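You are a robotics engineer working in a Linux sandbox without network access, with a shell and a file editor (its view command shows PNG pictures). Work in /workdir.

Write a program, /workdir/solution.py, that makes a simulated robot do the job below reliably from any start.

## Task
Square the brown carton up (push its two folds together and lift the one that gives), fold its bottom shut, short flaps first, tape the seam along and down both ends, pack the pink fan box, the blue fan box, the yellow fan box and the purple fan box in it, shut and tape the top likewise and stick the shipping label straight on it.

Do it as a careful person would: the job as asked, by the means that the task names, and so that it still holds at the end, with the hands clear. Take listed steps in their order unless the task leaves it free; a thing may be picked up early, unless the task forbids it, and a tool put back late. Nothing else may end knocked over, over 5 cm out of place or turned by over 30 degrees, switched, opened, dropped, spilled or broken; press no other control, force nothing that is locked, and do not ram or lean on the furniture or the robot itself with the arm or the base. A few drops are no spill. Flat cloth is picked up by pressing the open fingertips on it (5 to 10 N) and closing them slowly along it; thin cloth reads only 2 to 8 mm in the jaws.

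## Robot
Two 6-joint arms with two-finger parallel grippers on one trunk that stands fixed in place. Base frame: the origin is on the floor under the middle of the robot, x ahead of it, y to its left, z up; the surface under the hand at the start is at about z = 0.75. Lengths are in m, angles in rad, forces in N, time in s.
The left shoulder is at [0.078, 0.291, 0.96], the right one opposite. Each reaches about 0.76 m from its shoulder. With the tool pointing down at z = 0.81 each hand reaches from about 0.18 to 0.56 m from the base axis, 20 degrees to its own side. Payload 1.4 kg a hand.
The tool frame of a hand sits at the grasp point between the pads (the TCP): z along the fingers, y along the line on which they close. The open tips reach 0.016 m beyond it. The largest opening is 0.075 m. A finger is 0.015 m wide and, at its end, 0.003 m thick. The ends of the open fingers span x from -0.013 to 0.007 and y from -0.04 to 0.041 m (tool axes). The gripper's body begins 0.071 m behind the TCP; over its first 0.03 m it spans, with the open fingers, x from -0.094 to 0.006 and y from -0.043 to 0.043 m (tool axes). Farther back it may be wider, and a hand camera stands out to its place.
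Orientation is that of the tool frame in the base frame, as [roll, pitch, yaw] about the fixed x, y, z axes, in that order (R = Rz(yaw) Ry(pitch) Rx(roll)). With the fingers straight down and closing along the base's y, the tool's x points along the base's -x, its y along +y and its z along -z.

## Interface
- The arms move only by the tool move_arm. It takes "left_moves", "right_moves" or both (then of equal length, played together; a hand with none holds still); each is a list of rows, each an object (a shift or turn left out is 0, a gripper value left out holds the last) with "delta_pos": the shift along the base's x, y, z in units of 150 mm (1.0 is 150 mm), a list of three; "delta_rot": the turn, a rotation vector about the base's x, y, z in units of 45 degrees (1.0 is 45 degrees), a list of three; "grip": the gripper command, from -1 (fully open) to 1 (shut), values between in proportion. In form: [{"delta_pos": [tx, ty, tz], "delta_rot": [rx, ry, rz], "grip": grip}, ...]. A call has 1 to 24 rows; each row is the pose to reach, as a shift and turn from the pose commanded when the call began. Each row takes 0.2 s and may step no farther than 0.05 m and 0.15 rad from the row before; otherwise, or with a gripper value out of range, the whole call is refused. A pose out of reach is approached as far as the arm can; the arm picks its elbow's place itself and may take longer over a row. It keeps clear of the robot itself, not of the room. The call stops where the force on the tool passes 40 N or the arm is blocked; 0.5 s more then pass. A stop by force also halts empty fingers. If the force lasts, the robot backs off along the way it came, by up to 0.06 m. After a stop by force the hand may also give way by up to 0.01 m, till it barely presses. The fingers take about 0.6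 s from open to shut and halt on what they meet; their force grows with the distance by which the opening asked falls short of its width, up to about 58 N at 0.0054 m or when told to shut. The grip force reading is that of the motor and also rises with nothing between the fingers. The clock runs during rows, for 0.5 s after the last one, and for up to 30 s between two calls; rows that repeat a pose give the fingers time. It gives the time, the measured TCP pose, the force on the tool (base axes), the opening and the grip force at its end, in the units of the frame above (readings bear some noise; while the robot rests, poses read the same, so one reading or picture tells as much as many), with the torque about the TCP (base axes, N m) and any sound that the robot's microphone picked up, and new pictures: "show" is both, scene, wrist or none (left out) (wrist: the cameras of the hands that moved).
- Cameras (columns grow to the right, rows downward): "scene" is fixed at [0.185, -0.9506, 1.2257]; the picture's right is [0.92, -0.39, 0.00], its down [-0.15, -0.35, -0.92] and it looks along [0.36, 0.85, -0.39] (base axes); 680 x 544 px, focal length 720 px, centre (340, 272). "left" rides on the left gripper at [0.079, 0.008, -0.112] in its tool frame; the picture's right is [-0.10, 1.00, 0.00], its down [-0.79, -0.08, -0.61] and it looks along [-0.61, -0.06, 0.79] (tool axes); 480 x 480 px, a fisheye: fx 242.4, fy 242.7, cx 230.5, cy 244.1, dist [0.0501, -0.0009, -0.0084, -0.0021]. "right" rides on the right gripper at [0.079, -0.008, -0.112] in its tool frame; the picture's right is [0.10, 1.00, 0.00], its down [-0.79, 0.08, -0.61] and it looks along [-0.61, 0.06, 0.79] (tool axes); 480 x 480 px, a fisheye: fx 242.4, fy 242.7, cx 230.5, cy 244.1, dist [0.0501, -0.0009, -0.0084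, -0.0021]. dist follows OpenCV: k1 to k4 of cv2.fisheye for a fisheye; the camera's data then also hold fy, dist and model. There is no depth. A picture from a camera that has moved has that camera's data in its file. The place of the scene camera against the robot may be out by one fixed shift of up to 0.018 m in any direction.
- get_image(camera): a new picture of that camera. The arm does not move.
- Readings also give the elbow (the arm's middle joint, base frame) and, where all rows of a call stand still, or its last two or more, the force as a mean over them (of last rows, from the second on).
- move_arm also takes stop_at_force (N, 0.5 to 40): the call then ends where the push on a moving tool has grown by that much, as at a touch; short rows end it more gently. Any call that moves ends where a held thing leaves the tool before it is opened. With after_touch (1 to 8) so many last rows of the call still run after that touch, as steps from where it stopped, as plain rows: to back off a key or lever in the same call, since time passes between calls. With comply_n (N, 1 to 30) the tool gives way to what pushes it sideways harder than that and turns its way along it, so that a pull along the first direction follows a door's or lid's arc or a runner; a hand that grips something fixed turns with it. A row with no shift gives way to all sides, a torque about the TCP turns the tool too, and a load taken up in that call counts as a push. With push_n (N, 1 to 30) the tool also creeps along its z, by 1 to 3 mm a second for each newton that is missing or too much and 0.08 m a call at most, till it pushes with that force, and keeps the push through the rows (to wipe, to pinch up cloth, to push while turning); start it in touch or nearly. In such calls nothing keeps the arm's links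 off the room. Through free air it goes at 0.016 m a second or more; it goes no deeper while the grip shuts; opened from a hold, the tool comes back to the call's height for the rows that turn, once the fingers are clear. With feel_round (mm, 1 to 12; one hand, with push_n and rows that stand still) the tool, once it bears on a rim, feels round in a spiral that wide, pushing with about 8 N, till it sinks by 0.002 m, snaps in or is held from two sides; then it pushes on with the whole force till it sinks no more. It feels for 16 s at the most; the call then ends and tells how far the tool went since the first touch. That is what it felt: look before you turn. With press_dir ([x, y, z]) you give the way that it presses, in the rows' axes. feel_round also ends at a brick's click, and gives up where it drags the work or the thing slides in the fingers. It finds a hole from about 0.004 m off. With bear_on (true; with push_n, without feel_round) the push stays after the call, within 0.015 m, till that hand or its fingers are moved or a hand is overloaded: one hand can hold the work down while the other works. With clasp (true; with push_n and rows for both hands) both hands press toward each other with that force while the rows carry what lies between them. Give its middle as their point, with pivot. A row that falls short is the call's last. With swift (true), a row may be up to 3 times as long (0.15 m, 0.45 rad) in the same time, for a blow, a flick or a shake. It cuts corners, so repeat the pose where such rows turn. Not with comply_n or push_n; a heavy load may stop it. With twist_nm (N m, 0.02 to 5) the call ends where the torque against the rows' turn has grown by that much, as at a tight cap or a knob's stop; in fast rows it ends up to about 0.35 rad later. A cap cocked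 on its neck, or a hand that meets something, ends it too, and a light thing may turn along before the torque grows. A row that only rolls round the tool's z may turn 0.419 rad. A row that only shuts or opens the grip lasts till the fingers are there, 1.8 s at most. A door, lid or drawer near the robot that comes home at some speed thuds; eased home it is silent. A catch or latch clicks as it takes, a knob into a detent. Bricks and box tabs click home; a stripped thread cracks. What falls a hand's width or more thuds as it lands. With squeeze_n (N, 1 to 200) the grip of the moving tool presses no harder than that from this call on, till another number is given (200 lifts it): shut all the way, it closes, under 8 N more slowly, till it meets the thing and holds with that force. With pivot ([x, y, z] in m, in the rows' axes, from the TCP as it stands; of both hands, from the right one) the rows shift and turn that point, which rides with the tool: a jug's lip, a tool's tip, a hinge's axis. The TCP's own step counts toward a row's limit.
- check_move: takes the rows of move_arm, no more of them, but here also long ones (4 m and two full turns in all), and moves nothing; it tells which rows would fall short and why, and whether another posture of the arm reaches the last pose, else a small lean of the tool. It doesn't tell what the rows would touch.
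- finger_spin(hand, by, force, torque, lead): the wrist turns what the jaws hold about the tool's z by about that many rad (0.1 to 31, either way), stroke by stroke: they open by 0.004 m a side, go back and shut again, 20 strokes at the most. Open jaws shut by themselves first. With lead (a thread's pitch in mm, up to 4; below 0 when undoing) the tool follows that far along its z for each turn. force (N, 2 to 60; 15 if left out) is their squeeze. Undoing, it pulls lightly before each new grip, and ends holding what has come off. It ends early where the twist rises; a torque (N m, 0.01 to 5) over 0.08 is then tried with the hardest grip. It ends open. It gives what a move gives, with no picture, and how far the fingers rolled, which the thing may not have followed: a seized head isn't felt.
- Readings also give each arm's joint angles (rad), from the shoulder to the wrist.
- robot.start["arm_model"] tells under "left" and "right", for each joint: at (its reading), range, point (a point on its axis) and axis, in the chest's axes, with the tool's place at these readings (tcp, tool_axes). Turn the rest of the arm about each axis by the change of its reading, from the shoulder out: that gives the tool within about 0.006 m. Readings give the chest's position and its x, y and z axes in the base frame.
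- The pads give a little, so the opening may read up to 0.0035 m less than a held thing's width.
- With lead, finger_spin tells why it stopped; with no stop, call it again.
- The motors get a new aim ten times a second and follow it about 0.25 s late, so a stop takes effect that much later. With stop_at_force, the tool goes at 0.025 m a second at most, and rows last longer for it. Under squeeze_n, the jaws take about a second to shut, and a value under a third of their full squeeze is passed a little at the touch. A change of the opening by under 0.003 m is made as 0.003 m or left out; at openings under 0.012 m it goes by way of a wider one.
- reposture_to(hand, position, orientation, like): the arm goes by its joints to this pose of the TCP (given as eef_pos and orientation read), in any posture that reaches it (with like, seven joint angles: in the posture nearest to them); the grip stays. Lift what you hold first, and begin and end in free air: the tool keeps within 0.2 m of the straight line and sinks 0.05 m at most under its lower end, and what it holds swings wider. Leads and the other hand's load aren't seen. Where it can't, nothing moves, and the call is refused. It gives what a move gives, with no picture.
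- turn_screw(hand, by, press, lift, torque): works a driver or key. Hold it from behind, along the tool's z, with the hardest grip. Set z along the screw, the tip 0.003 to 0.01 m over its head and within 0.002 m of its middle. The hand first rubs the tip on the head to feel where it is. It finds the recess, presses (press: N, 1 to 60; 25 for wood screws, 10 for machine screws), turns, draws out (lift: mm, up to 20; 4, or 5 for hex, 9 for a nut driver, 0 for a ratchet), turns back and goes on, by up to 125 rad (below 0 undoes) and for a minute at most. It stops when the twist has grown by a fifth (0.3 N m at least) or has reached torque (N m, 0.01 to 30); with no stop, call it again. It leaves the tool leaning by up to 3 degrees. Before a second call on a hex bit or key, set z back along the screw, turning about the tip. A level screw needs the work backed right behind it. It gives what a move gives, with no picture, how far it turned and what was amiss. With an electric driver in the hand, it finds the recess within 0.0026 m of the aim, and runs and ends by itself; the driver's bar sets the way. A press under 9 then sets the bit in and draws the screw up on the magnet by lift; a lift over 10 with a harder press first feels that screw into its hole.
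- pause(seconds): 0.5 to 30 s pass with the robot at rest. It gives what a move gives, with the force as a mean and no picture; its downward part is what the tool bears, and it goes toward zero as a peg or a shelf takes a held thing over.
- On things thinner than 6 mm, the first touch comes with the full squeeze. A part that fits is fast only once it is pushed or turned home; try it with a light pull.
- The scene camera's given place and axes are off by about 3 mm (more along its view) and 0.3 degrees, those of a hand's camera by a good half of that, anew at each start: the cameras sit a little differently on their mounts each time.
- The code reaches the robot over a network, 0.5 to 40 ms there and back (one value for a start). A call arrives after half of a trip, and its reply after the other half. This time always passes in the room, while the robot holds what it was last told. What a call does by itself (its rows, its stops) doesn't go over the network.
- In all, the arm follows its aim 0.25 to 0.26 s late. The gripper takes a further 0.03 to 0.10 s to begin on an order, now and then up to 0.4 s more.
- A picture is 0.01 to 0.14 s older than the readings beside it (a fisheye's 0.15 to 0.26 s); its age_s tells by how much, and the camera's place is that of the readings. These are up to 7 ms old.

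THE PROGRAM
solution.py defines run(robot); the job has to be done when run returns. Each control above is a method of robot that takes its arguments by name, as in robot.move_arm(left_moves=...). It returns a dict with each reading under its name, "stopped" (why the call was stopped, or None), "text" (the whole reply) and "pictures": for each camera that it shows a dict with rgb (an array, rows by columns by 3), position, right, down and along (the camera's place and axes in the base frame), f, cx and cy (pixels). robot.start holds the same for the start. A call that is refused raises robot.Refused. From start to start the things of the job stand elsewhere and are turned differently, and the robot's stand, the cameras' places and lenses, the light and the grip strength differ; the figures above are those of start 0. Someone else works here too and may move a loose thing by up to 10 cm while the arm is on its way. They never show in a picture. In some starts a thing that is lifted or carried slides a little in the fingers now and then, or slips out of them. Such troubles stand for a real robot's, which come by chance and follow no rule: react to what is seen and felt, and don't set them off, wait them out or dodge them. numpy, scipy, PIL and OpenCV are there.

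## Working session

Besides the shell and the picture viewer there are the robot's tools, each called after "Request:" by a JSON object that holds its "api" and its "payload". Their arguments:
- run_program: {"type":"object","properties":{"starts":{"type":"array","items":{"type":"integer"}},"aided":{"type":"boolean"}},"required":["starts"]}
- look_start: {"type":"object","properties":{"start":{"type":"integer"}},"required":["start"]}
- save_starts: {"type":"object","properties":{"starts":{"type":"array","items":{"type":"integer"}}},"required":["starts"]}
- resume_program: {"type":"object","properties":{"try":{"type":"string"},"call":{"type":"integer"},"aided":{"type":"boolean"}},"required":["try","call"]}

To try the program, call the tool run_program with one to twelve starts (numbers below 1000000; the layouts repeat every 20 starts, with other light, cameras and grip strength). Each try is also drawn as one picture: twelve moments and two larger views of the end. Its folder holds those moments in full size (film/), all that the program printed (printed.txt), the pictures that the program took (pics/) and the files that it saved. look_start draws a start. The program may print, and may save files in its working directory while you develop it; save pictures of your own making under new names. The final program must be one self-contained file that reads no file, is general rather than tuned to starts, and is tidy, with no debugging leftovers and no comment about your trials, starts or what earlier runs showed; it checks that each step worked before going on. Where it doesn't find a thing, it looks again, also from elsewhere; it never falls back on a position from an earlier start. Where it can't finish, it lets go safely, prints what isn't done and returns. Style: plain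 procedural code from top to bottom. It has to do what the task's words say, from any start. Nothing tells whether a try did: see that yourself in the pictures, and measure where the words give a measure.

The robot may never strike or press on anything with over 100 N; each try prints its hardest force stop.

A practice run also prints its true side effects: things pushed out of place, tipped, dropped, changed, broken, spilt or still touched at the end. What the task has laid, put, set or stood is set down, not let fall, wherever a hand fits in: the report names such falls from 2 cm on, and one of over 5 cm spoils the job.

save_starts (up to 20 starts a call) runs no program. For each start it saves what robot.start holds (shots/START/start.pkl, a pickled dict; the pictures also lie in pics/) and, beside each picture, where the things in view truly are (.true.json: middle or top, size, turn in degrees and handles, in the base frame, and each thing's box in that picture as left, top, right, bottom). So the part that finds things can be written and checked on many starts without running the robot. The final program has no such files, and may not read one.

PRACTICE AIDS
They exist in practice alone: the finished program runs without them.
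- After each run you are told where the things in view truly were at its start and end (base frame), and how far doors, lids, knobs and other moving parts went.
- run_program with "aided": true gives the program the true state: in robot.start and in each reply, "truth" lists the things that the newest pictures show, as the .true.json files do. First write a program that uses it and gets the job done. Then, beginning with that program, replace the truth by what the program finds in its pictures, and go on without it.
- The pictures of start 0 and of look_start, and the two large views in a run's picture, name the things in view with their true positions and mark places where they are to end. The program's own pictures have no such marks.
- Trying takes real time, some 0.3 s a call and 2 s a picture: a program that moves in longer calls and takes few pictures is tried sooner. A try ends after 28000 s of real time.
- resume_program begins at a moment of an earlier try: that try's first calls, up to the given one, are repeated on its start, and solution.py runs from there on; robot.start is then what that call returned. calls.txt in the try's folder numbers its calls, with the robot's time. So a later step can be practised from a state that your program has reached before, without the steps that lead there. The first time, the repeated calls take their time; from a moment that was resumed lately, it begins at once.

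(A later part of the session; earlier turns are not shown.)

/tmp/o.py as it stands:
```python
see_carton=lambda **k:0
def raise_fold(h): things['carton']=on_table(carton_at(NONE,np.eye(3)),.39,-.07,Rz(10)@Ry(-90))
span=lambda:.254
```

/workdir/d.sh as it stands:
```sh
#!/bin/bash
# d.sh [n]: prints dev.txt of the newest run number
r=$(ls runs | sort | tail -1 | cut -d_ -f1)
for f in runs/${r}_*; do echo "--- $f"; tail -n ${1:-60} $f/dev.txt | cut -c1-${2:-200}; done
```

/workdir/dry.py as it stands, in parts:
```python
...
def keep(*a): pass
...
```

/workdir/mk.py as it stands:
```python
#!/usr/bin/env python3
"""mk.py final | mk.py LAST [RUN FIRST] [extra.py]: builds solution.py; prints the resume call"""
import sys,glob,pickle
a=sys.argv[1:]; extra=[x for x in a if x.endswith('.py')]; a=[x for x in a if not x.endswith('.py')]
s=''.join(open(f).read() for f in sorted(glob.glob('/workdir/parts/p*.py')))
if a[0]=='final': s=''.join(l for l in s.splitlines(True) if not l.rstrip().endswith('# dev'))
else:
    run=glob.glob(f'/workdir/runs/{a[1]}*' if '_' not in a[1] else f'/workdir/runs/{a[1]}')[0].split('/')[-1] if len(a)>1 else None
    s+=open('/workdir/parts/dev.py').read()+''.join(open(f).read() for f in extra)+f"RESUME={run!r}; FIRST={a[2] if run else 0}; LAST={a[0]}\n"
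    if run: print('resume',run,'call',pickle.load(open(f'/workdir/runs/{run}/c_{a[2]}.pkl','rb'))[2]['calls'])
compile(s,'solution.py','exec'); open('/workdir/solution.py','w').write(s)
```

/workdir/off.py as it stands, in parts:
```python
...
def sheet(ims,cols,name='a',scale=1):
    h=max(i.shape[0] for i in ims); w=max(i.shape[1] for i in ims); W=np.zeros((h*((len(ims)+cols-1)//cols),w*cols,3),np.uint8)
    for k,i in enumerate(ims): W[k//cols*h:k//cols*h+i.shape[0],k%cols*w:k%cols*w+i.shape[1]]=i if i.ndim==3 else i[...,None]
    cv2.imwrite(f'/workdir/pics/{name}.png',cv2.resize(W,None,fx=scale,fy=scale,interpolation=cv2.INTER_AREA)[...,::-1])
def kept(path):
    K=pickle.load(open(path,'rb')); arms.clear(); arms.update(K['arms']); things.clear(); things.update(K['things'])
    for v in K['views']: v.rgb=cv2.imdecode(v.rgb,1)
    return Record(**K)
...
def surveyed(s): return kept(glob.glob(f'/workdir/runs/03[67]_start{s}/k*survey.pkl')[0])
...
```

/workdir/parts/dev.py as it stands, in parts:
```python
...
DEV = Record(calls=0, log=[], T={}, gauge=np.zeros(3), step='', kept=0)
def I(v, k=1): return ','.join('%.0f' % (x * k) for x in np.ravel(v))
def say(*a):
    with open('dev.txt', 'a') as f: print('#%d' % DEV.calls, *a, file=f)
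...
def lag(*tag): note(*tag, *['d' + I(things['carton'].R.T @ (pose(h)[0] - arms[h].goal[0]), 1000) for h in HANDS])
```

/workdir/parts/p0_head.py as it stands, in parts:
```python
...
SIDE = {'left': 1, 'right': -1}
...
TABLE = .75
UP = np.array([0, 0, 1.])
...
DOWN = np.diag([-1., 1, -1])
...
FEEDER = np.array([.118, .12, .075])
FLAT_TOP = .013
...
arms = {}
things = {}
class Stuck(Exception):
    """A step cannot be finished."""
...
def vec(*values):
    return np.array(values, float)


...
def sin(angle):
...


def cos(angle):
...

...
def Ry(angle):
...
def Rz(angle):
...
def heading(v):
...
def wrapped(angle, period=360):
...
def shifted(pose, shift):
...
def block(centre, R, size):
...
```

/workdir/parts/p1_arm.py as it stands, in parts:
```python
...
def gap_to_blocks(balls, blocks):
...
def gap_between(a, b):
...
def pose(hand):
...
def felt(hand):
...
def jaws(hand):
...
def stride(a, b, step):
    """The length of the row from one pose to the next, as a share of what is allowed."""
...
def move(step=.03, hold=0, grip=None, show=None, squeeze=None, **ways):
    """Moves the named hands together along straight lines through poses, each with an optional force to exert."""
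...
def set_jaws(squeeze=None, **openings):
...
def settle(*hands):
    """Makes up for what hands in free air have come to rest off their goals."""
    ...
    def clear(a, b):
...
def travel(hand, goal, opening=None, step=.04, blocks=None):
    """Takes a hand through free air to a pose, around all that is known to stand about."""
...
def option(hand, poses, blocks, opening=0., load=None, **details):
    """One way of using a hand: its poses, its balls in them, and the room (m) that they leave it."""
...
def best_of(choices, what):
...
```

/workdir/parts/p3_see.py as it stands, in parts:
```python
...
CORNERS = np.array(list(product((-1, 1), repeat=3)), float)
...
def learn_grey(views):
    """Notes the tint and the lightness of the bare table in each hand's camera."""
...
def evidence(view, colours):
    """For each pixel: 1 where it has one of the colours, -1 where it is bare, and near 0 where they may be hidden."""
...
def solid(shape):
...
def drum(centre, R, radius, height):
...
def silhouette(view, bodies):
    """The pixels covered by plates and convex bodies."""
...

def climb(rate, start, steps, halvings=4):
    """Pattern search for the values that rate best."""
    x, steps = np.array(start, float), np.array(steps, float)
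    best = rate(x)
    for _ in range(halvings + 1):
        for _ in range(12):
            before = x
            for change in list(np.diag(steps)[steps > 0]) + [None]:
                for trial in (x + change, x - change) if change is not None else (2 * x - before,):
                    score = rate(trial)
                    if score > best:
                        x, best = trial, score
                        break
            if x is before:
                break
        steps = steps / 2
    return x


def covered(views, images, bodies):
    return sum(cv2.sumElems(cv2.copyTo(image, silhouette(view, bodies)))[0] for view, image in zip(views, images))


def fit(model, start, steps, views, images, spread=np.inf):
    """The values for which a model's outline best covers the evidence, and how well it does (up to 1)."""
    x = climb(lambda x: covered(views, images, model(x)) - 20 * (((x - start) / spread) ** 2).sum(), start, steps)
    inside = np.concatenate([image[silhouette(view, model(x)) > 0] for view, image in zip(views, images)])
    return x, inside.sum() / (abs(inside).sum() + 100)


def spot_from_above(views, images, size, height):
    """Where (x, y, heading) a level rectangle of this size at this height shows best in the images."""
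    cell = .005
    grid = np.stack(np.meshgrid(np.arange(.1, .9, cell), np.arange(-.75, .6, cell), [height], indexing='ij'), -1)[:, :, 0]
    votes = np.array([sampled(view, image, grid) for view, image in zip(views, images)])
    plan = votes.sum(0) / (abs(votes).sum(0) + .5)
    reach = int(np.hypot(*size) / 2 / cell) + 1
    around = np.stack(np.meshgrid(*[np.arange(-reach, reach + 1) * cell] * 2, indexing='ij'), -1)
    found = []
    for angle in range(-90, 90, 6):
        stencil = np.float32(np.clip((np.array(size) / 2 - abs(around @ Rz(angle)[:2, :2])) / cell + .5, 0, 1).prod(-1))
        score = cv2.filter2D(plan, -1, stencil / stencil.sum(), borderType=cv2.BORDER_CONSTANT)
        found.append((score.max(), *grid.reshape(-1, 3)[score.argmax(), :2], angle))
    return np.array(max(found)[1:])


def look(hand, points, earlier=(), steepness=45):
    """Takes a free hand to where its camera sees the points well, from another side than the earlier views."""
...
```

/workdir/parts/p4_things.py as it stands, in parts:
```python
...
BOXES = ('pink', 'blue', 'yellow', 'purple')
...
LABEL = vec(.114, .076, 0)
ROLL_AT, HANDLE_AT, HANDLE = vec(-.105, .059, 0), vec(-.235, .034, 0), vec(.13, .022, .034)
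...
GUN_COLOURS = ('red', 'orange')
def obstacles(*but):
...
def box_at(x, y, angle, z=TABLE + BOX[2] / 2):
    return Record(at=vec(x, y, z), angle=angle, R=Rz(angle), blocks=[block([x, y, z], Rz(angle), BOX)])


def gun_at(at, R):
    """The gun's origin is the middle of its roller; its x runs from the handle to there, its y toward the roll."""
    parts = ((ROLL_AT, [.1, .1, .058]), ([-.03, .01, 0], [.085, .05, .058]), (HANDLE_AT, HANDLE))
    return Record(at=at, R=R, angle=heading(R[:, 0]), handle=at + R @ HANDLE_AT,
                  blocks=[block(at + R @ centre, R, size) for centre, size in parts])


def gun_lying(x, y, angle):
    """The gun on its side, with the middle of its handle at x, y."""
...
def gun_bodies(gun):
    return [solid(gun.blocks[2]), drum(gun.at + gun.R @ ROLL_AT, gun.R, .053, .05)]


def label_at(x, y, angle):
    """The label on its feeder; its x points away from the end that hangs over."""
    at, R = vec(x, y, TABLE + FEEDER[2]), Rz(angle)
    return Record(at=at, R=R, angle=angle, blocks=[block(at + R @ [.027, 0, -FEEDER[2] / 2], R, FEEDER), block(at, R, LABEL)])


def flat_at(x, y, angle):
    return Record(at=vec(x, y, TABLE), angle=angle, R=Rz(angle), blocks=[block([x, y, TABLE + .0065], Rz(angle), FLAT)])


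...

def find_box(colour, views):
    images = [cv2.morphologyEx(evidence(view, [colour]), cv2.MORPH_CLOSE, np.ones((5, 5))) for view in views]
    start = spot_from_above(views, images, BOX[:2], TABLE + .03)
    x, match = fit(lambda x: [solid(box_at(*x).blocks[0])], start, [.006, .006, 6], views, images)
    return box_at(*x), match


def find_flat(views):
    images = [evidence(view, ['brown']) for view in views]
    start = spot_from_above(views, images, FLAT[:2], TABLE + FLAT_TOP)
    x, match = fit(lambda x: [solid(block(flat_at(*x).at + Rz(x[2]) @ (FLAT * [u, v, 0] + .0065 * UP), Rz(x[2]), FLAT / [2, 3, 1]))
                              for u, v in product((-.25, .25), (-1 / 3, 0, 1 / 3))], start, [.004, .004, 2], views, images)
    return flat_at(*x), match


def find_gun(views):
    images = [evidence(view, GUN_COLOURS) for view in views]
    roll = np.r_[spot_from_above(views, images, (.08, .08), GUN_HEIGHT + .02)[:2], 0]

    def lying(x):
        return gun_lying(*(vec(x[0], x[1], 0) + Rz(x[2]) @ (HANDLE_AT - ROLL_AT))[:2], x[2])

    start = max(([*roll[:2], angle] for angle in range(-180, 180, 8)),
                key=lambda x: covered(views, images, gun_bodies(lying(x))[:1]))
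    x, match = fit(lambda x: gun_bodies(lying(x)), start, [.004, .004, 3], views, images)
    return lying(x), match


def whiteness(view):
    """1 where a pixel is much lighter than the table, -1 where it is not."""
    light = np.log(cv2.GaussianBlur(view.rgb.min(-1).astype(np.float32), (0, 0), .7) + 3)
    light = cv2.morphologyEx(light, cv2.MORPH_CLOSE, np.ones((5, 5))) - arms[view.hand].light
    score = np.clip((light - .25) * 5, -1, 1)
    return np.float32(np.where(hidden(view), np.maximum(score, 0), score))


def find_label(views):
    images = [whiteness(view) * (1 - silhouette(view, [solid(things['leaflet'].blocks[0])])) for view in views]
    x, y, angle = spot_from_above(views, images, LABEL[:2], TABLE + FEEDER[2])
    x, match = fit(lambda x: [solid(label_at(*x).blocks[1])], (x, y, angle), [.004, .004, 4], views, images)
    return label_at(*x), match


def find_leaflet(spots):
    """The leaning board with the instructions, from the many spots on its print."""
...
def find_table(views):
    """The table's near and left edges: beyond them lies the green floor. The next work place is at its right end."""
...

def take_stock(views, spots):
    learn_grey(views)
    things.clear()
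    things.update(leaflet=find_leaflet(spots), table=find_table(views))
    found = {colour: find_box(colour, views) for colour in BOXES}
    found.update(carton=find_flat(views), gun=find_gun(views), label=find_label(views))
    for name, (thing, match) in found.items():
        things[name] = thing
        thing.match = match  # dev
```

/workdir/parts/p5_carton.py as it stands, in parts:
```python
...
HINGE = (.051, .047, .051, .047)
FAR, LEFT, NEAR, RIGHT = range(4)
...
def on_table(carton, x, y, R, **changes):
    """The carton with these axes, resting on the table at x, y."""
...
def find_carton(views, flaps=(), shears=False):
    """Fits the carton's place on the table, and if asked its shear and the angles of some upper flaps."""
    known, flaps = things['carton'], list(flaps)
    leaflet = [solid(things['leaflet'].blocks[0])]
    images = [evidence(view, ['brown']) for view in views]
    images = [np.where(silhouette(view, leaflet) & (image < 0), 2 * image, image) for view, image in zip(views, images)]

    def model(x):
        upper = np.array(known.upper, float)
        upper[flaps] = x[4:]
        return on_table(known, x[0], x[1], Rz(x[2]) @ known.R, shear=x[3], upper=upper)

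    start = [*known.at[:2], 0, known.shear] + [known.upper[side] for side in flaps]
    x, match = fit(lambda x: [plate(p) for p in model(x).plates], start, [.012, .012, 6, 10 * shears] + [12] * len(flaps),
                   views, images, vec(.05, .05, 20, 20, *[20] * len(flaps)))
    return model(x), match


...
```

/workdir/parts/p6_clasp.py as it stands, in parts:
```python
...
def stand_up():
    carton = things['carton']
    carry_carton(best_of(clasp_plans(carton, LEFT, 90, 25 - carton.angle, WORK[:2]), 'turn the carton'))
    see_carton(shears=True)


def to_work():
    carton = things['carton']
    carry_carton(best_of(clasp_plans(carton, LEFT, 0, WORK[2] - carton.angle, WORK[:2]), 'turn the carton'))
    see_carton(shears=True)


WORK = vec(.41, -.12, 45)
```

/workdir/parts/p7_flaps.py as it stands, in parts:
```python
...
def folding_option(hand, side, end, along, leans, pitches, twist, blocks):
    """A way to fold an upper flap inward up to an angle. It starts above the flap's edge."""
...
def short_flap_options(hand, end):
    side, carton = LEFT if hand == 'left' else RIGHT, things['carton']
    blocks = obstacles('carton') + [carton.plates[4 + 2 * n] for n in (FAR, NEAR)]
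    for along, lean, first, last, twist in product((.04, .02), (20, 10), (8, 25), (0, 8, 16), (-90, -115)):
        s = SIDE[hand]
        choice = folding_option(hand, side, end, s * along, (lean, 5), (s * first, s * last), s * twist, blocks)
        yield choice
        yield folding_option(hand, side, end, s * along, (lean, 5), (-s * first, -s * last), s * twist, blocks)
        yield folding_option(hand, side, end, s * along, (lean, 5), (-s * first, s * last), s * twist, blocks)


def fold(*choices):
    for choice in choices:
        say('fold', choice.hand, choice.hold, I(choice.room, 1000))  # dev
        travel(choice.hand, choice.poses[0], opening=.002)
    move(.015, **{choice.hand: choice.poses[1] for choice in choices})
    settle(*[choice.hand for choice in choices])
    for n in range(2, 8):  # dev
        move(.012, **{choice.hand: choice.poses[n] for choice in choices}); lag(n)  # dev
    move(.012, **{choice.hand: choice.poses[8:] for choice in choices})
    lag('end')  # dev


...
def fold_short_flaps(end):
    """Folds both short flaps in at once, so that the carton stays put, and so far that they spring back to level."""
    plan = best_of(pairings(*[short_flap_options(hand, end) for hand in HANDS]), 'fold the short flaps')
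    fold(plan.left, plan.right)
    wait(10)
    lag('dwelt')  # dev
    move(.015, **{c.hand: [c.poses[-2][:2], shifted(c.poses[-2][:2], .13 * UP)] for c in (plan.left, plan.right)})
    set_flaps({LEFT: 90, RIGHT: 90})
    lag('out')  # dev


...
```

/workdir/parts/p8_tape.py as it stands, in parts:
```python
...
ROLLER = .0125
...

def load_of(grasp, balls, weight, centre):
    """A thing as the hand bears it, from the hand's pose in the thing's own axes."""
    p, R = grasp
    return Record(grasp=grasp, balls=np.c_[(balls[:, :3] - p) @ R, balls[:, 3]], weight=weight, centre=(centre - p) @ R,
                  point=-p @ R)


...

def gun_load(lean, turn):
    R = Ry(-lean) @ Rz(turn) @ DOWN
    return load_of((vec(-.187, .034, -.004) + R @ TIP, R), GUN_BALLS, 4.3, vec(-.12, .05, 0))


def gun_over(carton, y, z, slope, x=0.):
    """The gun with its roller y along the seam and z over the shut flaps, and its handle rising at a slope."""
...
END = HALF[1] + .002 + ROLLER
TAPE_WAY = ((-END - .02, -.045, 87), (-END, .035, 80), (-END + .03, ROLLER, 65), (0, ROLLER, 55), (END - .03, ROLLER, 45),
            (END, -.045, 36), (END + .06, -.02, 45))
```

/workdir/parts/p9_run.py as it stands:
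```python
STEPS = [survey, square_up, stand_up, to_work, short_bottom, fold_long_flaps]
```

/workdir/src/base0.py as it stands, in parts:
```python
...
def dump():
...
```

```bash
cd /workdir && python3 - <<'E'
p='parts/p7_flaps.py'; s=open(p).read()
s=s.replace("[carton.plates[4 + 2 * n] for n in (FAR, NEAR)]","[shifted(carton.plates[4 + 2 * n], -.012 * UP) for n in (FAR, NEAR)]")
i=s.index("    for along, lean, first"); j=s.index("def fold(")
s=s[:i]+'''    s = SIDE[hand]
    for along, lean, first, last, twist in product((.04, .02), (20, 10), (8, -8, -25, 25), (8, 16, 0, -10), (-90, -115)):
        yield folding_option(hand, side, end, s * along, (lean, 5), (s * first, s * last), s * twist, blocks)


'''+s[j:]
open(p,'w').write(s)
p='parts/p6_clasp.py'; s=open(p).read()
s=s.replace("25 - carton.angle","WORK[2] - carton.angle").replace("vec(.41, -.12, 45)","vec(.40, -.12, 28)")
open(p,'w').write(s)
p='parts/p3_see.py'; s=open(p).read()
s=s.replace("def spot_from_above(views, images, size, height):","def spot_from_above(views, images, size, height, near=None):")
s=s.replace("""    reach = int(np.hypot(*size)""","""    if near is not None:
        plan -= np.float32(np.maximum(np.linalg.norm((grid - near)[..., :2], axis=-1) - max(size) / 2 - .1, 0) * 5)
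    reach = int(np.hypot(*size)""")
open(p,'w').write(s)
p='parts/p4_things.py'; s=open(p).read()
s=s.replace("def find_box(colour, views):","def find_box(colour, views, near):").replace("TABLE + .03)","TABLE + .03, near)")
for n in ('flat','gun','label'): s=s.replace("def find_%s(views):"%n,"def find_%s(views, near):"%n)
s=s.replace("TABLE + FLAT_TOP)","TABLE + FLAT_TOP, near)").replace("GUN_HEIGHT + .02)","GUN_HEIGHT + .02, near)").replace("LABEL[:2], TABLE + FEEDER[2])","LABEL[:2], TABLE + FEEDER[2], near)")
s=s.replace("handle=at + R @ HANDLE_AT,","handle=at + R @ HANDLE_AT,")
i=s.index("def take_stock")
s=s[:i]+'''def take_stock(views, spots):
    learn_grey(views)
    things.clear()
    things.update(leaflet=find_leaflet(spots), table=find_table(views))
    for name in BOXES + ('carton', 'gun', 'label'):
        things[name] = find(name, views)[0]


def find(name, views, near=None):
    """Where a thing lies on the table, and whether the views show it beyond doubt."""
    if name in BOXES:
        thing, match = find_box(name, views, near)
    else:
        thing, match = {'carton': find_flat, 'gun': find_gun, 'label': find_label}[name](views, near)
    thing.match = match  # dev
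    return thing, match > (.25 if name in BOXES else .6)


def find_again(name, hand):
    """Finds a thing anew: from where the hand is, or else from elsewhere."""
    views, near = snap(hand), things[name].blocks[0][0]
    for _ in range(4):
        thing, sure = find(name, views, near)
        keep(name, views); say('again', name, len(views), '%.2f' % thing.match, I(thing.blocks[0][0] - near, 1000), I(wrapped(thing.angle - things[name].angle)))  # dev
        if sure:
            things[name] = thing
            return thing
        views += look(hand, near + CORNERS * [.1, .1, 0], views, 65)
    raise Stuck('the %s is nowhere to be seen' % name)


# ---------------------------------------------------------------- picking up and setting down

def load_of(grasp, balls, weight, centre, width):
    """A thing as the hand bears it, from the hand's pose in the thing's own axes."""
    p, R = grasp
    return Record(grasp=grasp, balls=np.c_[(balls[:, :3] - p) @ R, balls[:, 3]], weight=weight, centre=(centre - p) @ R,
                  point=-p @ R, width=width)


def holding(load, at, R):
    """The pose of a hand whose load has this pose."""
    return at + R @ load.grasp[0], R @ load.grasp[1]


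def load_pose(hand):
    (p, R), grasp = pose(hand), arms[hand].load.grasp
    return p - R @ grasp[1].T @ grasp[0], R @ grasp[1].T


def grasp_option(hand, load, spots, blocks, opening):
    """Gripping a thing, or letting it go, at each of these spots."""
    poses = [holding(load, spot.at + height * UP, spot.R) for spot in spots for height in (.07, 0)]
    return option(hand, poses, blocks, opening, grip=load)


def holds(hand):
    return abs(jaws(hand) - arms[hand].load.width) < .006


def pick(name, options):
    """Picks a thing up in the best of the ways that a function gives, and tells which that was."""
    for _ in range(6):
        before, choice = things[name], best_of(options(), 'grip the ' + name)
        hand, load = choice.hand, choice.grip
        travel(hand, choice.poses[0], opening=choice.opening)
        settle(hand)
        thing = find_again(name, hand)
        R = Rz(wrapped(thing.angle - before.angle, 180 if name in BOXES else 360)) @ before.R
        above = holding(load, thing.at + .07 * UP, R)
        if stride(above, arms[hand].goal, .02) > 1:
            continue
        move(**{hand: above})
        move(.012, **{hand: holding(load, thing.at, R)})
        settle(hand)
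        say('pick', name, I(pose(hand)[0] - arms[hand].goal[0], 1000), I(felt(hand)), I(choice.room, 1000))  # dev
        if np.linalg.norm(pose(hand)[0] - arms[hand].goal[0]) < .007:
            set_jaws(squeeze=200 if name == 'gun' else 25, **{hand: 0})
            arms[hand].load = load
            say('jaws', I(jaws(hand), 1000), I(pose(hand)[0] - arms[hand].goal[0], 1000))  # dev
            if holds(hand) and move(.012, **{hand: above}) and holds(hand):
                del things[name]
                return choice
            arms[hand].load = None
            set_jaws(**{hand: choice.opening})
        move(.02, **{hand: above})
    raise Stuck('the %s cannot be gripped' % name)


def set_down(hand, name, spot, opening):
    load = arms[hand].load
    above = holding(load, spot.at + .07 * UP, spot.R)
    travel(hand, above, step=.025)
    settle(hand)
    move(.008, **{hand: holding(load, spot.at - .003 * UP, spot.R)})
    say('down', name, I(pose(hand)[0] - arms[hand].goal[0], 1000), I(felt(hand)))  # dev
    arms[hand].load = None
    move(**{hand: pose(hand)})
    set_jaws(**{hand: opening})
    things[name] = spot
    move(.02, **{hand: above})


'''
open(p,'w').write(s)
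p='parts/p8_tape.py'; s=open(p).read()
i=s.index("def load_of"); j=s.index("def gun_load")
s=s[:i]+s[j:]
s=s.replace("vec(-.12, .05, 0))","vec(-.12, .05, 0), .022)")
s+='''

def gun_grasps(turn, spots):
    blocks = obstacles('gun')
    return [grasp_option('right', gun_load(lean, turn), spots, blocks, .05) for lean in ((20, 14) if turn else (15, 5, 25))]


def room_for(thing, blocks):
    """The gap between a thing on the table and these blocks or the table's edges."""
    points = np.vstack([solid(b) for b in thing.blocks])
    table = things['table']
    return min(gap_to_blocks(np.pad(points, [(0, 0), (0, 1)]), blocks), thing.blocks[0][0][0] - table.near - .04,
               table.left - .025 - thing.blocks[0][0][1])


def ready_gun():
    """Turns the gun on the table till the hand can take it the other way round, as taping needs."""
    gun, blocks, spots = things['gun'], obstacles('gun'), []
    for x, y, angle in product(np.arange(-.1, .16, .025), np.arange(-.15, .08, .025), range(30, 91, 10)):
        spot = gun_lying(gun.handle[0] + x, gun.handle[1] + y, angle)
        spot.room, spot.bonus = room_for(spot, blocks), -spot.at[1] / 20
        for turn, places in ((180, [spot]), (0, [gun, spot])):
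            if spot.room > 0:
                spot.room = min(spot.room, max(choice.room for choice in gun_grasps(turn, places)))
        spots.append(spot)
    spot = best_of(spots, 'turn the gun')
    say('spot', I(spot.handle, 1000), I(spot.angle), I(spot.room, 1000))  # dev
    pick('gun', lambda: gun_grasps(0, [things['gun'], spot]))
    set_down('right', 'gun', spot, .05)


def take_gun():
    pick('gun', lambda: gun_grasps(180, [things['gun']]))
    keep('inhand', snap('right'))
    travel('right', holding(arms['right'].load, *gun_over(things['carton'], *TAPE_WAY[0])), step=.025)
    settle('right')
    keep('inhand', snap('right'))
'''
open(p,'w').write(s)
E
echo "STEPS = [survey, square_up, stand_up, ready_gun, short_bottom, fold_long_flaps, take_gun]" > parts/p9_run.py
cat >> /tmp/o.py <<'E'
find_again=lambda n,h:things[n]
holds=lambda h:True
snap=lambda *h:[]
E
./mk.py 6 040_start7 2; time python3 dry.py "$(cat /tmp/o.py)" | grep  "fold\|FAIL\|END\|spot\|pick" | cut -c1-150
```

```text
resume 040_start7 call 74
#83 spot 421,-553,779 40 31
#86 pick gun 0,0,0 1,-0,-0 46
#96 fold left (0.02, (20, 5), (-8, 0), -90) 13
#97 fold right (-0.04, (20, 5), (25, 0), 90) 13
#109 FAIL Stuck the left hand cannot reach [ 0.339 -0.06   1.048] short_bottom:1386 fold_short_flaps:1350 move:329 aim:274
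real	0m5.848s
user	0m5.742s
sys	0m0.142s
```

```bash
cd /workdir && sed -i 's/\[c.poses\[-2\]\[:2\], shifted(c.poses\[-2\]\[:2\], .13 \* UP)\]/[c.poses[n][:2] for n in (-2, -4, 0)]/' parts/p7_flaps.py && ./mk.py 6 040_start7 2; time python3 dry.py "$(cat /tmp/o.py)" | grep  "fold\|FAIL\|END\|spot\|pick" | cut -c1-150
```

```text
resume 040_start7 call 74
#83 spot 421,-553,779 40 31
#86 pick gun 0,0,0 1,-0,-0 46
#96 fold left (0.02, (20, 5), (-8, 0), -90) 13
#97 fold right (-0.04, (20, 5), (25, 0), 90) 13
#110 == 5 fold_long_flaps t=224
#110 fold left (0.02, (25, 12), (-55, -45), -90) 67
#111 fold right (0.01, (35, 35), (-15, -15), 150) 57
#126 pick gun -0,-0,-0 1,-0,-0 31
#130 END t=260
real	0m7.316s
user	0m7.173s
sys	0m0.165s
```

Request:
{"api": "resume_program", "payload": {"try": "040_start7", "call": 74, "aided": true}}

```text
start 7: the program ran to its end; ended at 220 s after 36 calls; force stops 0; side effects: none; picture: runs/042_start7/film.png
truly, at the start (base frame, m): brown carton middle [0.376, -0.057, 0.752], turned -81.0 degrees; pink fan box middle [0.393, 0.149, 0.77], turned 171.0 degrees; brown carton inside top [0.332, -0.064, 0.838], turned -81.0 degrees; blue fan box middle [0.352, 0.269, 0.77], turned 172.0 degrees; yellow fan box middle [0.578, 0.168, 0.77], turned -1.0 degrees; purple fan box middle [0.614, -0.007, 0.77], turned -91.0 degrees; shipping label middle [0.702, -0.299, 0.825], turned -86.0 degrees; brown carton front bottom flap middle [0.283, -0.071, 0.752], turned to 0.0 degrees (shut 90.0, open 0.0); brown carton left bottom flap middle [0.281, -0.036, 0.759], turned to 0.0 degrees (shut 90.0, open 0.0); brown carton left wall middle [0.37, -0.022, 0.759], turned to 2.0 degrees (shut 90.0, open 0.0); brown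 carton back bottom flap middle [0.309, -0.239, 0.762], turned to 0.0 degrees (shut 90.0, open 0.0); brown carton back wall middle [0.402, -0.225, 0.762], turned to 178.0 degrees (shut 90.0, open 0.0); brown carton left top flap middle [0.459, -0.009, 0.759], turned to 0.0 degrees (shut 90.0, open 0.0); brown carton front top flap middle [0.468, -0.043, 0.752], turned to 0.0 degrees (shut 90.0, open 0.0); brown carton right bottom flap middle [0.318, -0.273, 0.755], turned to -0.0 degrees (shut 90.0, open 0.0); brown carton right wall middle [0.407, -0.26, 0.755], turned to 2.0 degrees (shut 90.0, open 0.0)
truly, at the end (base frame, m): brown carton middle [0.32, -0.157, 0.886], turned -62.0 degrees; pink fan box middle [0.393, 0.151, 0.77], turned 173.0 degrees; blue fan box middle [0.352, 0.269, 0.77], turned 172.0 degrees; yellow fan box middle [0.578, 0.168, 0.77], turned -1.0 degrees; purple fan box middle [0.614, -0.007, 0.77], turned -91.0 degrees; shipping label middle [0.702, -0.299, 0.825], turned -86.0 degrees; red tape gun middle [0.558, -0.481, 0.779], turned -12.0 degrees; brown carton left bottom flap middle [0.341, -0.011, 0.976], turned to -0.0 degrees (shut 90.0, open 0.0); brown carton left wall middle [0.341, -0.011, 0.886], turned to 88.4 degrees (shut 90.0, open 0.0); small purple plug middle [0.457, -0.714, 0.754], turned 0.0 degrees; brown carton back bottom flap middle [0.475, -0.08, 0.98], turned to 0.0 degrees (shut 90.0, open 0.0); white test fan middle [0.598, -0.71, 0.804], turned -180.0 degrees; brown carton left top flap middle [0.341, -0.011, 0.797], turned to 1.2 degrees (shut 90.0, open 0.0); small white plug middle [0.413, -0.714, 0.754], turned 0.0 degrees; brown carton right wall middle [0.455, -0.226, 0.886], turned to 88.4 degrees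 (shut 90.0, open 0.0); brown carton right top flap middle [0.454, -0.226, 0.797], turned to -0.0 degrees (shut 90.0, open 0.0)
truly, parts that move: brown carton front bottom flap turns from 90 (shut) to 0 (open) degrees: 0 at the start, 0 to 0.1 on the way, 0.1 at the end; brown carton left bottom flap turns from 90 (shut) to 0 (open) degrees: 0 at the start, 0 to 0 on the way, -0 at the end; brown carton left wall turns from 90 (shut) to 0 (open) degrees: 2 at the start, 2 to 89 on the way, 88.4 at the end; brown carton back bottom flap turns from 90 (shut) to 0 (open) degrees: 0 at the start, 0 to 0 on the way, 0 at the end; brown carton back wall turns from 90 (shut) to 0 (open) degrees: 178 at the start, 91 to 178 on the way, 91.6 at the end; brown carton left top flap turns from 90 (shut) to 0 (open) degrees: 0 at the start, 0 to 1.2 on the way, 1.2 at the end; brown carton front top flap turns from 90 (shut) to 0 (open) degrees: 0 at the start, 0 to 0.1 on the way, 0.1 at the end; brown carton right bottom flap turns from 90 (shut) to 0 (open) degrees: -0 at the start, -0 to -0 on the way, -0 at the end
```

```bash
cd /workdir && ./d.sh 50 | tail -n +8
```

```text
#84 [7] 5.0 -2 2,-2,5 1,-0,-3 C 399,-120,890 y28/-0 up178  lw89 F -3,4,0 4,-4,-0
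#89 seen 405,-119,887 y28 s88 0,0,0,0 0.98 C 403,-118,886 y28/0 up180  lw88 F -1,0,-1 2,-0,1
#89 == 3 ready_gun t=196
#89 spot 421,-553,779 40 31
#94 again gun 1 0.79 -0,-17,0 -5
#96 pick gun 2,-3,24 -2,0,8 46
#100 again gun 1 0.92 -2,19,0 6
#103 again gun 1 0.76 2,-18,0 -6
#106 again gun 1 0.91 -6,18,0 6
#110 again gun 1 0.85 -9,-3,0 148
#110 FAIL Stuck there is no room to grip the gun ready_gun:1438 pick:1000 best_of:458
```

```bash
cd /workdir && rm -f pics/a.png && cat > t11.py <<'E'
from off import *
ims=[];ev=[]
for f in sorted(glob.glob('runs/042_start7/k*gun.pkl'))[:2]:
    K=kept(f); v=K.views[0]; t=K.T['red tape gun']; g=gun_lying(*(np.array(t['handles'][0])+K.gauge)[:2],t['yaw'])
    print(I(g.handle,1000),t['yaw'],I(things['gun'].handle,1000),things['gun'].angle)
    im=v.rgb.copy()
    for gg,col in ((g,(0,255,0)),(find('gun',K.views,g.blocks[0][0])[0],(0,0,255))):
        cs=cv2.findContours(silhouette(v,gun_bodies(gg)),cv2.RETR_LIST,cv2.CHAIN_APPROX_NONE)[0]; cv2.drawContours(im,cs,-1,col,1)
    ims+=[im,((evidence(v,GUN_COLOURS)+1)*127).astype(np.uint8)]
sheet(ims,4,scale=.9)
E
python3 t11.py
```

```text
468,-478,779 -12.0 471,-478,779 -13.0
468,-478,779 -12.0 472,-483,779 -18.125
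```

View /workdir/pics/a.png

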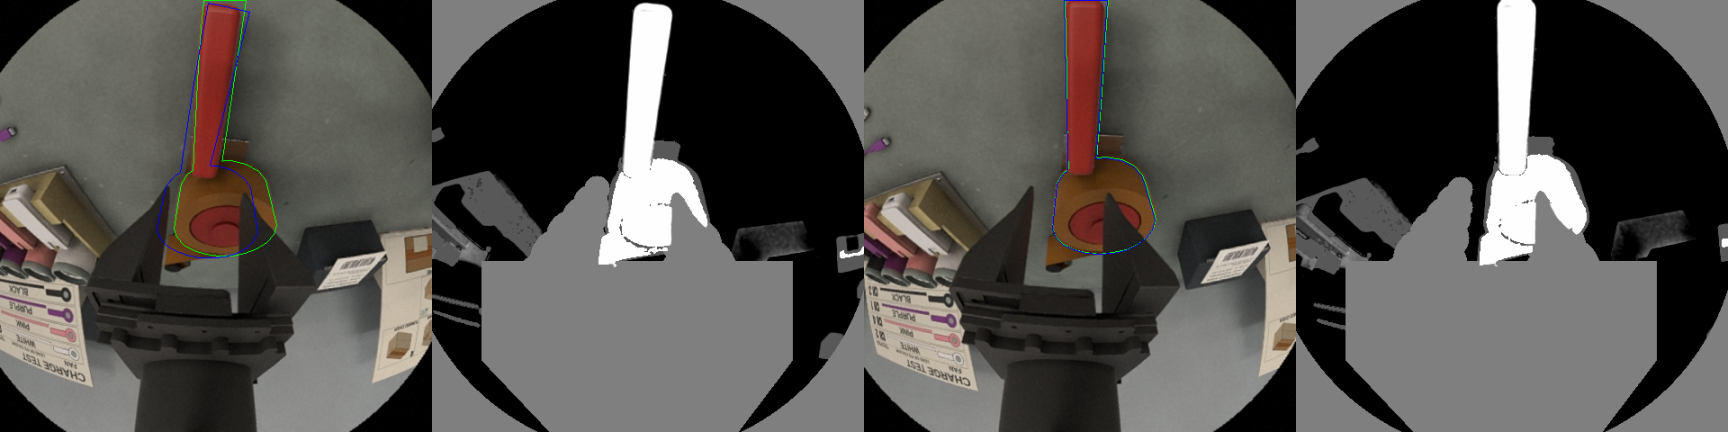

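```bash
cd /workdir && python3 - <<'E'
p='parts/p3_see.py'; s=open(p).read()
i=s.index("def climb"); j=s.index("def covered")
s=s[:i]+'''def climb(rate, start, steps, halvings=4):
    """Pattern search, along ever new directions, for the values that rate best."""
    x, steps, chance = np.array(start, float), np.diag(steps)[np.array(steps) > 0], np.random.default_rng(0)
    best = rate(x)
    for _ in range(halvings + 1):
        changes, idle = steps, 0
        for _ in range(16):
            before = x
            for change in list(changes) + [None]:
                for trial in (x + change, x - change) if change is not None else (2 * x - before,):
                    score = rate(trial)
                    if score > best:
                        x, best = trial, score
                        break
            idle = idle + 1 if x is before else 0
            if idle == 2:
                break
            changes = np.linalg.qr(chance.normal(size=[len(steps)] * 2))[0] @ steps
        steps = steps / 2
    return x


'''+s[j:]
i=s.index("def fit("); j=s.index("def spot_from")
s=s[:i]+'''def fit(model, starts, steps, views, images, spread=np.inf):
    """The values for which a model's outline best covers the evidence, and how well it does (up to 1)."""
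    def rate(x):
        return covered(views, images, model(x)) - 20 * (((x - starts[0]) / spread) ** 2).sum()

    x = climb(rate, max((climb(rate, start, steps, 0) for start in starts), key=rate), np.array(steps) / 2, 3)
    inside = np.concatenate([image[silhouette(view, model(x)) > 0] for view, image in zip(views, images)])
    return x, inside.sum() / (abs(inside).sum() + 100)


'''+s[j:]
s=s.replace("height, near=None):","height, known):").replace("""    if near is not None:
        plan -= np.float32(np.maximum(np.linalg.norm((grid - near)[..., :2], axis=-1) - max(size) / 2 - .1, 0) * 5)""",
"""    for place in known:
        plan -= np.float32(np.maximum(np.linalg.norm(grid[..., :2] - place[:2], axis=-1) - max(size) / 2 - .2, 0) * 5)""")
open(p,'w').write(s)
p='parts/p5_carton.py'; s=open(p).read()
s=s.replace("model(x).plates], start,","model(x).plates], [start],")
open(p,'w').write(s)
p='parts/p4_things.py'; s=open(p).read()
s=s.replace("views, near):","views, known):").replace(", near)\n    x, match",", known)\n    x, match").replace(".02, near)",".02, known)")
s=s.replace("], start, [.006, .006, 6]","], [start] + known, [.006, .006, 6]").replace("1 / 3))], start, [.004, .004, 2], views, images)","1 / 3))], [start] + known, [.004, .004, 2],\n                   views, images)")
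s=s.replace("x, y, angle = spot_from_above(views, images, LABEL[:2]","start = spot_from_above(views, images, LABEL[:2]").replace("(x, y, angle), [.004, .004, 4]","[start] + known, [.004, .004, 4]")
i=s.index("\n    def lying(x)"); j=s.index("def whiteness")
s=s[:i]+'''    start = max((vec(*(roll + Rz(angle) @ (HANDLE_AT - ROLL_AT))[:2], angle) for angle in range(-180, 180, 8)),
                key=lambda x: covered(views, images, gun_bodies(gun_lying(*x))))
    x, match = fit(lambda x: gun_bodies(gun_lying(*x)), [start] + known, [.006, .006, 4], views, images)
    return gun_lying(*x), match


'''+s[j:]
s=s.replace("""    return [solid(gun.blocks[2]), drum(gun.at + gun.R @ ROLL_AT, gun.R, .053, .05)]""",
"""    tail = block(gun.at + gun.R @ [-.055, -.004, 0], gun.R @ Rz(-10), [.11, .003, .048])
    return [solid(gun.blocks[2]), solid(tail), drum(gun.at + gun.R @ ROLL_AT, gun.R, .053, .05)]""")
s=s.replace("return Record(at=vec(x, y, z), angle=angle, R=Rz(angle), blocks","return Record(at=vec(x, y, z), place=vec(x, y, angle), R=Rz(angle), blocks")
s=s.replace("angle=heading(R[:, 0]), handle=at + R @ HANDLE_AT,","place=vec(*(at + R @ HANDLE_AT)[:2], heading(R[:, 0])),")
s=s.replace("return Record(at=at, R=R, angle=angle, blocks=[block(at + R @ [.027, 0, -FEEDER[2] / 2], R, FEEDER), block(at, R, LABEL)])","return Record(at=at, R=R, place=vec(x, y, angle),\n                  blocks=[block(at + R @ [.027, 0, -FEEDER[2] / 2], R, FEEDER), block(at, R, LABEL)])")
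s=s.replace("return Record(at=vec(x, y, TABLE), angle=angle, R=Rz(angle), blocks","return Record(at=vec(x, y, TABLE), place=vec(x, y, angle), R=Rz(angle),\n                  blocks")
s=s.replace("find(name, views)[0]","find(name, views, [])[0]").replace("def find(name, views, near=None):","def find(name, views, known):").replace("(name, views, near)\n    else","(name, views, known)\n    else").replace("[name](views, near)","[name](views, known)")
i=s.index("    views, near = snap(hand)"); j=s.index("    raise Stuck('the %s is nowhere")
s=s[:i]+'''    views, before = snap(hand), things[name]
    for _ in range(4):
        thing, sure = find(name, views, [before.place])
        keep(name, views); say('again', name, len(views), '%.2f' % thing.match, I((thing.place - before.place) * [1000, 1000, 1]))  # dev
        if sure and (len(views) > 1 or np.linalg.norm(thing.at - before.at) < .015):
            things[name] = thing
            return thing
        views += look(hand, before.blocks[0][0] + CORNERS * [.1, .1, 0], views, 65)
'''+s[j:]
s=s.replace("wrapped(thing.angle - before.angle,","wrapped(thing.place[2] - before.place[2],")
open(p,'w').write(s)
p='parts/p8_tape.py'; s=open(p).read()
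s=s.replace("gun.handle[0]","gun.place[0]").replace("gun.handle[1]","gun.place[1]").replace("I(spot.handle, 1000), I(spot.angle)","I(spot.place * [1000, 1000, 1])")
open(p,'w').write(s)
# bring old checkpoints up to date
import glob,pickle,numpy as np
for f in glob.glob('runs/03[6-9]*/c_*.pkl')+glob.glob('runs/04*/c_*.pkl'):
    a,t,D,x=pickle.load(open(f,'rb'))
    for n,v in t.items():
        if hasattr(v,'angle'): v.place=np.r_[(v.handle if n=='gun' else v.at)[:2],v.angle]
    pickle.dump((a,t,D,x),open(f,'wb'))
E
cat > t11.py <<'E'
from off import *
for f in sorted(glob.glob('runs/042_start7/k*gun.pkl')):
    K=kept(f); t=K.T['red tape gun']; g=gun_lying(*(np.array(t['handles'][0])+K.gauge)[:2],t['yaw'])
    for kn in ([],[g.place+[.008,-.008,4]]):
        h=find('gun',K.views,kn)[0]; print(I((h.place-g.place)*[1000,1000,1]),'%.2f'%h.match,end=' | ')
    print()
for s in range(0,20,4):
    G=load(s).gauge; K=surveyed(s); t=K.T['red tape gun']; g=gun_lying(*(np.array(t['handles'][0])+G)[:2],t['yaw']); learn_grey(K.views); t0=time.time()
    h=find('gun',K.views,[])[0]; print(I((h.place-g.place)*[1000,1000,1]),'%.2f %.1fs'%(h.match,time.time()-t0),end=' | ')
E
python3 t11.py;  ./mk.py 6 042_start7 3; python3 dry.py "$(cat /tmp/o.py)" | grep  "FAIL\|END"
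```

```text
4,-2,0 0.91 | -2,-1,-0 0.89 | 
2,-1,1 0.91 | 1,-1,1 0.91 | 
6,-1,1 0.90 | 6,-1,1 0.89 | 
1,-2,1 0.90 | -3,-1,0 0.89 | 
5,-0,1 0.89 | 5,-0,1 0.89 | 
-4,-1,2 0.64 1.7s | 5,-4,2 0.76 2.1s | 1,-1,1 0.63 1.8s | 5,-2,4 0.67 2.1s | 11,-2,3 0.61 1.7s | resume 042_start7 call 89
#137 END t=276
```

```bash
cd /workdir && sed -i 's/(.25 if name in BOXES else .6)/(.25 if name in BOXES else .5)/' parts/p4_things.py && cat >> parts/p8_tape.py <<'E'


def roll(*steps, step=.008):
    """Moves the gun through (y, z, slope, push along the seam, push down)."""
    carton = things['carton']
    move(step, right=[(*holding(arms['right'].load, *gun_over(carton, y, z, slope)), carton.R @ [0, along, -down])
                      for y, z, slope, along, down in steps])
    at = carton.R.T @ (load_pose('right')[0] - gun_over(carton, 0, 0, 0)[0])
    lag(I(np.array(steps[-1]) * [1000, 1000, 1, 1, 1]), 'at', I(at, 1000), true_gun())  # dev
    return at


def holding_options():
    """The left fingertips on the far flap, where they steady the carton and let the gun pass."""
    carton, load = things['carton'], arms['right'].load
    gun = option('right', [holding(load, *gun_over(carton, *place)) for place in TAPE_WAY[2:]], [], load.width, load)
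    for along, turn, lean in product((0, .03, .06), (-120, -140, -160), (45, 55)):
        at = carton.at + carton.R @ [.062, along, HINGE[FAR] + .005], carton.R @ Rz(turn) @ Ry(-lean) @ DOWN
        choice = option('left', [shifted(at, .025 * UP), at], obstacles('carton'), bonus=along / 20)
        if choice.room > 0:
            choice.room = min(choice.room, gap_between(choice.balls[1], gun.balls).min())
        choice.hold = along, turn, lean  # dev
        yield choice


def tape_seam():
    roll((-END, -.045, 87, 0, 0))
    roll((-END, -.045, 87, 5, 0))
    roll((-END, -.01, 87, 4, 0))
    roll((-END - .002, -.008, 87, 0, 0), (-END - .002, .025, 82, 0, 0), (-END + .025, .025, 70, 0, 0))
    roll((-END + .025, ROLLER, 70, 0, 0), (-END + .025, ROLLER, 70, 0, 7))
    roll((-.05, ROLLER, 70, 1, 7))
    hold = best_of(holding_options(), 'steady the carton')
    say('hold', hold.hold, I(hold.room, 1000))  # dev
    move(.015, left=[arms['left'].goal[:2], shifted(arms['left'].goal[:2], .025 * UP)])
    lag('off')  # dev
    move(.015, grip={'left': .002}, left=hold.poses[0])
    move(.01, left=[hold.poses[1], (*hold.poses[1], -9 * UP)])
    roll((0, ROLLER, 55, 1, 7))
    roll((END - .025, ROLLER, 42, 1, 7))
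    roll((END - .02, ROLLER, 42, 0, 0), (END + .004, ROLLER, 38, 0, 0), (END + .004, -.012, 36, 0, 0))
    roll((END, -.012, 36, -5, 0))
    roll((END, -.045, 36, -5, 1))
    for slope in (45, 55, 62):
        roll((END + max(0, .024 * sin(slope) - .011 * cos(slope) - ROLLER), -.045, slope, -5, 0))
    roll((END + .004, -.045, 55, 0, 0), (END + .06, -.02, 45, 0, 0))
    keep('taped', snap('right', 'left'))
E
cat >> parts/dev.py <<'E'
def true_gun():
    t = DEV.T.get('red tape gun')
    if not t or t['call'] != DEV.calls or not arms['right'].load: return ''
    at, R = load_pose('right')
    return 'h' + I(R.T @ (np.array(t['handles'][0]) + DEV.gauge - at) - HANDLE_AT, 1000)
E
echo "STEPS = [survey, square_up, stand_up, ready_gun, short_bottom, fold_long_flaps, take_gun, tape_seam]" > parts/p9_run.py
./mk.py 7 042_start7 3; python3 dry.py "$(cat /tmp/o.py)" | grep  "FAIL\|END\|hold"
```

```text
resume 042_start7 call 89
#143 FAIL Stuck there is no room to steady the carton tape_seam:1486 best_of:458
```

```bash
cd /workdir && cat > t10.py <<'E'
from off import *
load('042_start7',3); things.pop('gun')
carton=things['carton']; load=gun_load(20,180)
gun = option('right', [holding(load, *gun_over(carton, *place)) for place in TAPE_WAY[2:]], [], load.width, load)
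print(gun.room)
for along in (-.03,0,.03,.06):
  for lean in (45,55,65):
    print(along,lean,end=': ')
    for turn in (-100,-115,-130,-145,-160):
        at = carton.at + carton.R @ [.062, along, HINGE[FAR] + .005], carton.R @ Rz(turn) @ Ry(-lean) @ DOWN
        c = option('left', [shifted(at, .025 * UP), at], obstacles('carton'))
        print(turn,I(c.room,1000),I(gap_between(c.balls[1], gun.balls),1000) if c.room>0 else '',end=' | ')
    print()
E
python3 t10.py
```

```text
0.04041268670240781
-0.03 45: -100 30 37,-6,-24,-6,-47 | -115 0 39,1,-43,-29,-42 | -130 -41  | -145 -91  | -160 -143  | 
-0.03 55: -100 81 54,-3,-34,8,-31 | -115 43 58,9,-27,-4,-46 | -130 -10  | -145 -78  | -160 -146  | 
-0.03 65: -100 89 66,0,-38,12,-20 | -115 85 66,18,-23,12,-42 | -130 23 67,35,-14,-36,-38 | -145 -66  | -160 -154  | 
0 45: -100 60 61,-5,-24,7,-31 | -115 29 64,1,-22,-3,-45 | -130 -13  | -145 -63  | -160 -114  | 
0 55: -100 90 80,-1,-31,14,-12 | -115 72 83,11,-23,19,-34 | -130 17 84,23,-22,-27,-41 | -145 -51  | -160 -119  | 
0 65: -100 91 90,11,-33,21,-0 | -115 82 90,27,-19,24,-22 | -130 48 90,28,-10,-11,-37 | -145 -41  | -160 -127  | 
0.03 45: -100 89 88,-3,-23,14,-10 | -115 57 90,7,-17,17,-30 | -130 14 89,12,-21,-17,-38 | -145 -36  | -160 -86  | 
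0.03 55: -100 92 107,13,-30,25,3 | -115 90 110,20,-13,24,-12 | -130 42 108,25,-5,0,-42 | -145 -26  | -160 -91  | 
0.03 65: -100 93 115,25,-20,24,1 | -115 79 116,34,-9,31,-2 | -130 55 115,37,2,12,-37 | -145 -27  | -160 -101  | 
0.06 45: -100 92 115,14,-18,16,2 | -115 84 117,16,-12,23,-8 | -130 41 115,18,-8,11,-43 | -145 -31  | -160 -59  | 
0.06 55: -100 94 135,27,-26,9,8 | -115 92 137,32,-9,26,8 | -130 67 134,36,2,24,-30 | -145 -19  | -160 -70  | 
0.06 65: -100 94 141,42,-6,8,-3 | -115 75 141,49,-0,26,16 | -130 52 140,50,10,32,-20 | -145 -17  | -160 -88  | 
```

```bash
cd /workdir && cat > t10.py <<'E'
from off import *
load('042_start7',3)
for n in list(things):
    if n!='carton': things.pop(n)
c0=things['carton']; load=gun_load(20,180)
WAY=((-END - .02, -.045, 87), (-END, .025, 80),(-.05,ROLLER,65),(0,ROLLER,55),(.05,ROLLER,45),(.1,ROLLER,38),(END,ROLLER,36),(END,-.045,36),(END,-.045,58))
for name,st in (('bottom',dict(upper=[90]*4,lower=[0]*4)),('top',dict(upper=[90]*4,lower=[90]*4))):
  for x,y in ((.37,-.06),(.37,-.14),(.41,-.06),(.41,-.14),(.45,-.1)):
    print(name,x,y,end=': ')
    for yaw in (22,29,36,43):
        carton=things['carton']=on_table(c0,x,y,Rz(yaw),shear=90,**st)
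        gun = option('right', [holding(load, *gun_over(carton, *place)) for place in WAY], [], load.width, load)
        best=(-1,)
        if gun.balls is not None:
          for along,turn,lean,tw in product((-.03,0,.03,.06,.09),(-100,-115,-130,-145),(45,55,65),(0,-30,-60,30,60)):
            at = carton.at + carton.R @ [.068, along, HINGE[FAR] + .005], carton.R @ Rz(turn) @ Ry(-lean) @ Rz(tw)@ DOWN
            c = option('left', [at], [])
            if c.room>0: best=max(best,(min(c.room,gap_between(c.balls[0], gun.balls).min()),along,turn,lean,tw))
        print('y%d G%s H%s'%(yaw,I(gun.room,1000),I(best[0],1000)),*best[1:],end=' | ')
    print()
E
python3 t10.py
```

```text
bottom 0.37 -0.06: y22 G11 H-22 0.06 -115 65 60 | y29 G32 H11 0.09 -115 65 30 | y36 G23 H29 0.09 -115 55 30 | y43 G0 H38 0.06 -115 65 30 | 
bottom 0.37 -0.14: y22 G28 H16 0.09 -115 55 60 | y29 G33 H35 0.09 -130 65 0 | y36 G19 H39 0.06 -145 65 60 | y43 G-2 H40 -0.03 -130 65 30 | 
bottom 0.41 -0.06: y22 G19 H-26 0.09 -115 65 60 | y29 G41 H11 0.09 -115 65 60 | y36 G47 H27 0.09 -115 65 60 | y43 G33 H37 0.06 -115 65 30 | 
bottom 0.41 -0.14: y22 G37 H5 0.09 -115 55 60 | y29 G43 H27 0.09 -130 65 0 | y36 G51 H37 0.09 -130 55 30 | y43 G33 H40 -0.03 -130 65 30 | 
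bottom 0.45 -0.1: y22 G43 H-12 0.09 -115 65 30 | y29 G52 H10 0.09 -115 55 60 | y36 G61 H31 0.09 -130 65 0 | y43 G64 H38 0.06 -130 65 30 | 
top 0.37 -0.06: y22 G26 H-28 0.09 -130 65 60 | y29 G32 H11 0.09 -130 65 -30 | y36 G23 H24 0.09 -115 55 30 | y43 G0 H35 0.09 -115 65 30 | 
top 0.37 -0.14: y22 G28 H27 0.09 -115 65 60 | y29 G32 H38 0.06 -115 65 30 | y36 G19 H38 0.03 -130 65 30 | y43 G-2 H41 -0.03 -145 65 60 | 
top 0.41 -0.06: y22 G33 H-28 0.09 -100 55 -30 | y29 G33 H12 0.09 -115 65 60 | y36 G32 H35 0.09 -115 65 30 | y43 G32 H36 0.09 -130 65 30 | 
top 0.41 -0.14: y22 G37 H24 0.09 -115 65 60 | y29 G33 H37 0.06 -115 65 30 | y36 G32 H38 0.09 -145 65 30 | y43 G32 H40 -0.03 -130 65 30 | 
top 0.45 -0.1: y22 G43 H-5 0.09 -115 65 60 | y29 G51 H27 0.09 -115 65 30 | y36 G42 H38 0.06 -115 65 30 | y43 G37 H38 0.03 -130 65 30 | 
```

```bash
cd /workdir && python3 - <<'E'
p='parts/p8_tape.py'; s=open(p).read()
i=s.index("TAPE_WAY = "); j=s.index("def gun_grasps")
s=s[:i]+'''TAPE_WAY = ((-END - .02, -.045, 87), (-END, .025, 82), (-.05, ROLLER, 70), (0, ROLLER, 55), (.05, ROLLER, 46),
            (.1, ROLLER, 38), (END, ROLLER, 36), (END, -.045, 36), (END, -.045, 58), (END + .03, -.045, 36))


'''+s[j:]
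s=s.replace("for along, turn, lean in product((0, .03, .06), (-120, -140, -160), (45, 55)):","for along, turn, lean, twist in product((.03, .06, .085), (-115, -130), (52, 62), (0, 30, 60)):")
s=s.replace("[.062, along, HINGE[FAR] + .005], carton.R @ Rz(turn) @ Ry(-lean) @ DOWN","[.066, along, HINGE[FAR] + .008], carton.R @ Rz(turn) @ Ry(-lean) @ Rz(twist) @ DOWN")
s=s.replace("choice.hold = along, turn, lean ","choice.hold = along, turn, lean, twist ").replace("ROLLER, 42,","ROLLER, 38,")
s=s.replace("(END + .06, -.02, 45, 0, 0))","(END + .03, -.045, 36, 0, 0))")
open(p,'w').write(s)
p='parts/p6_clasp.py'; s=open(p).read()
s=s.replace("vec(.40, -.12, 28)","vec(.40, -.14, 32)")
open(p,'w').write(s)
E
./mk.py 7 042_start7 3; python3 dry.py "$(cat /tmp/o.py)" | grep  "FAIL\|END\|hold"
```

```text
resume 042_start7 call 89
#143 hold (0.085, -115, 52, 30) 15
#155 END t=319
```

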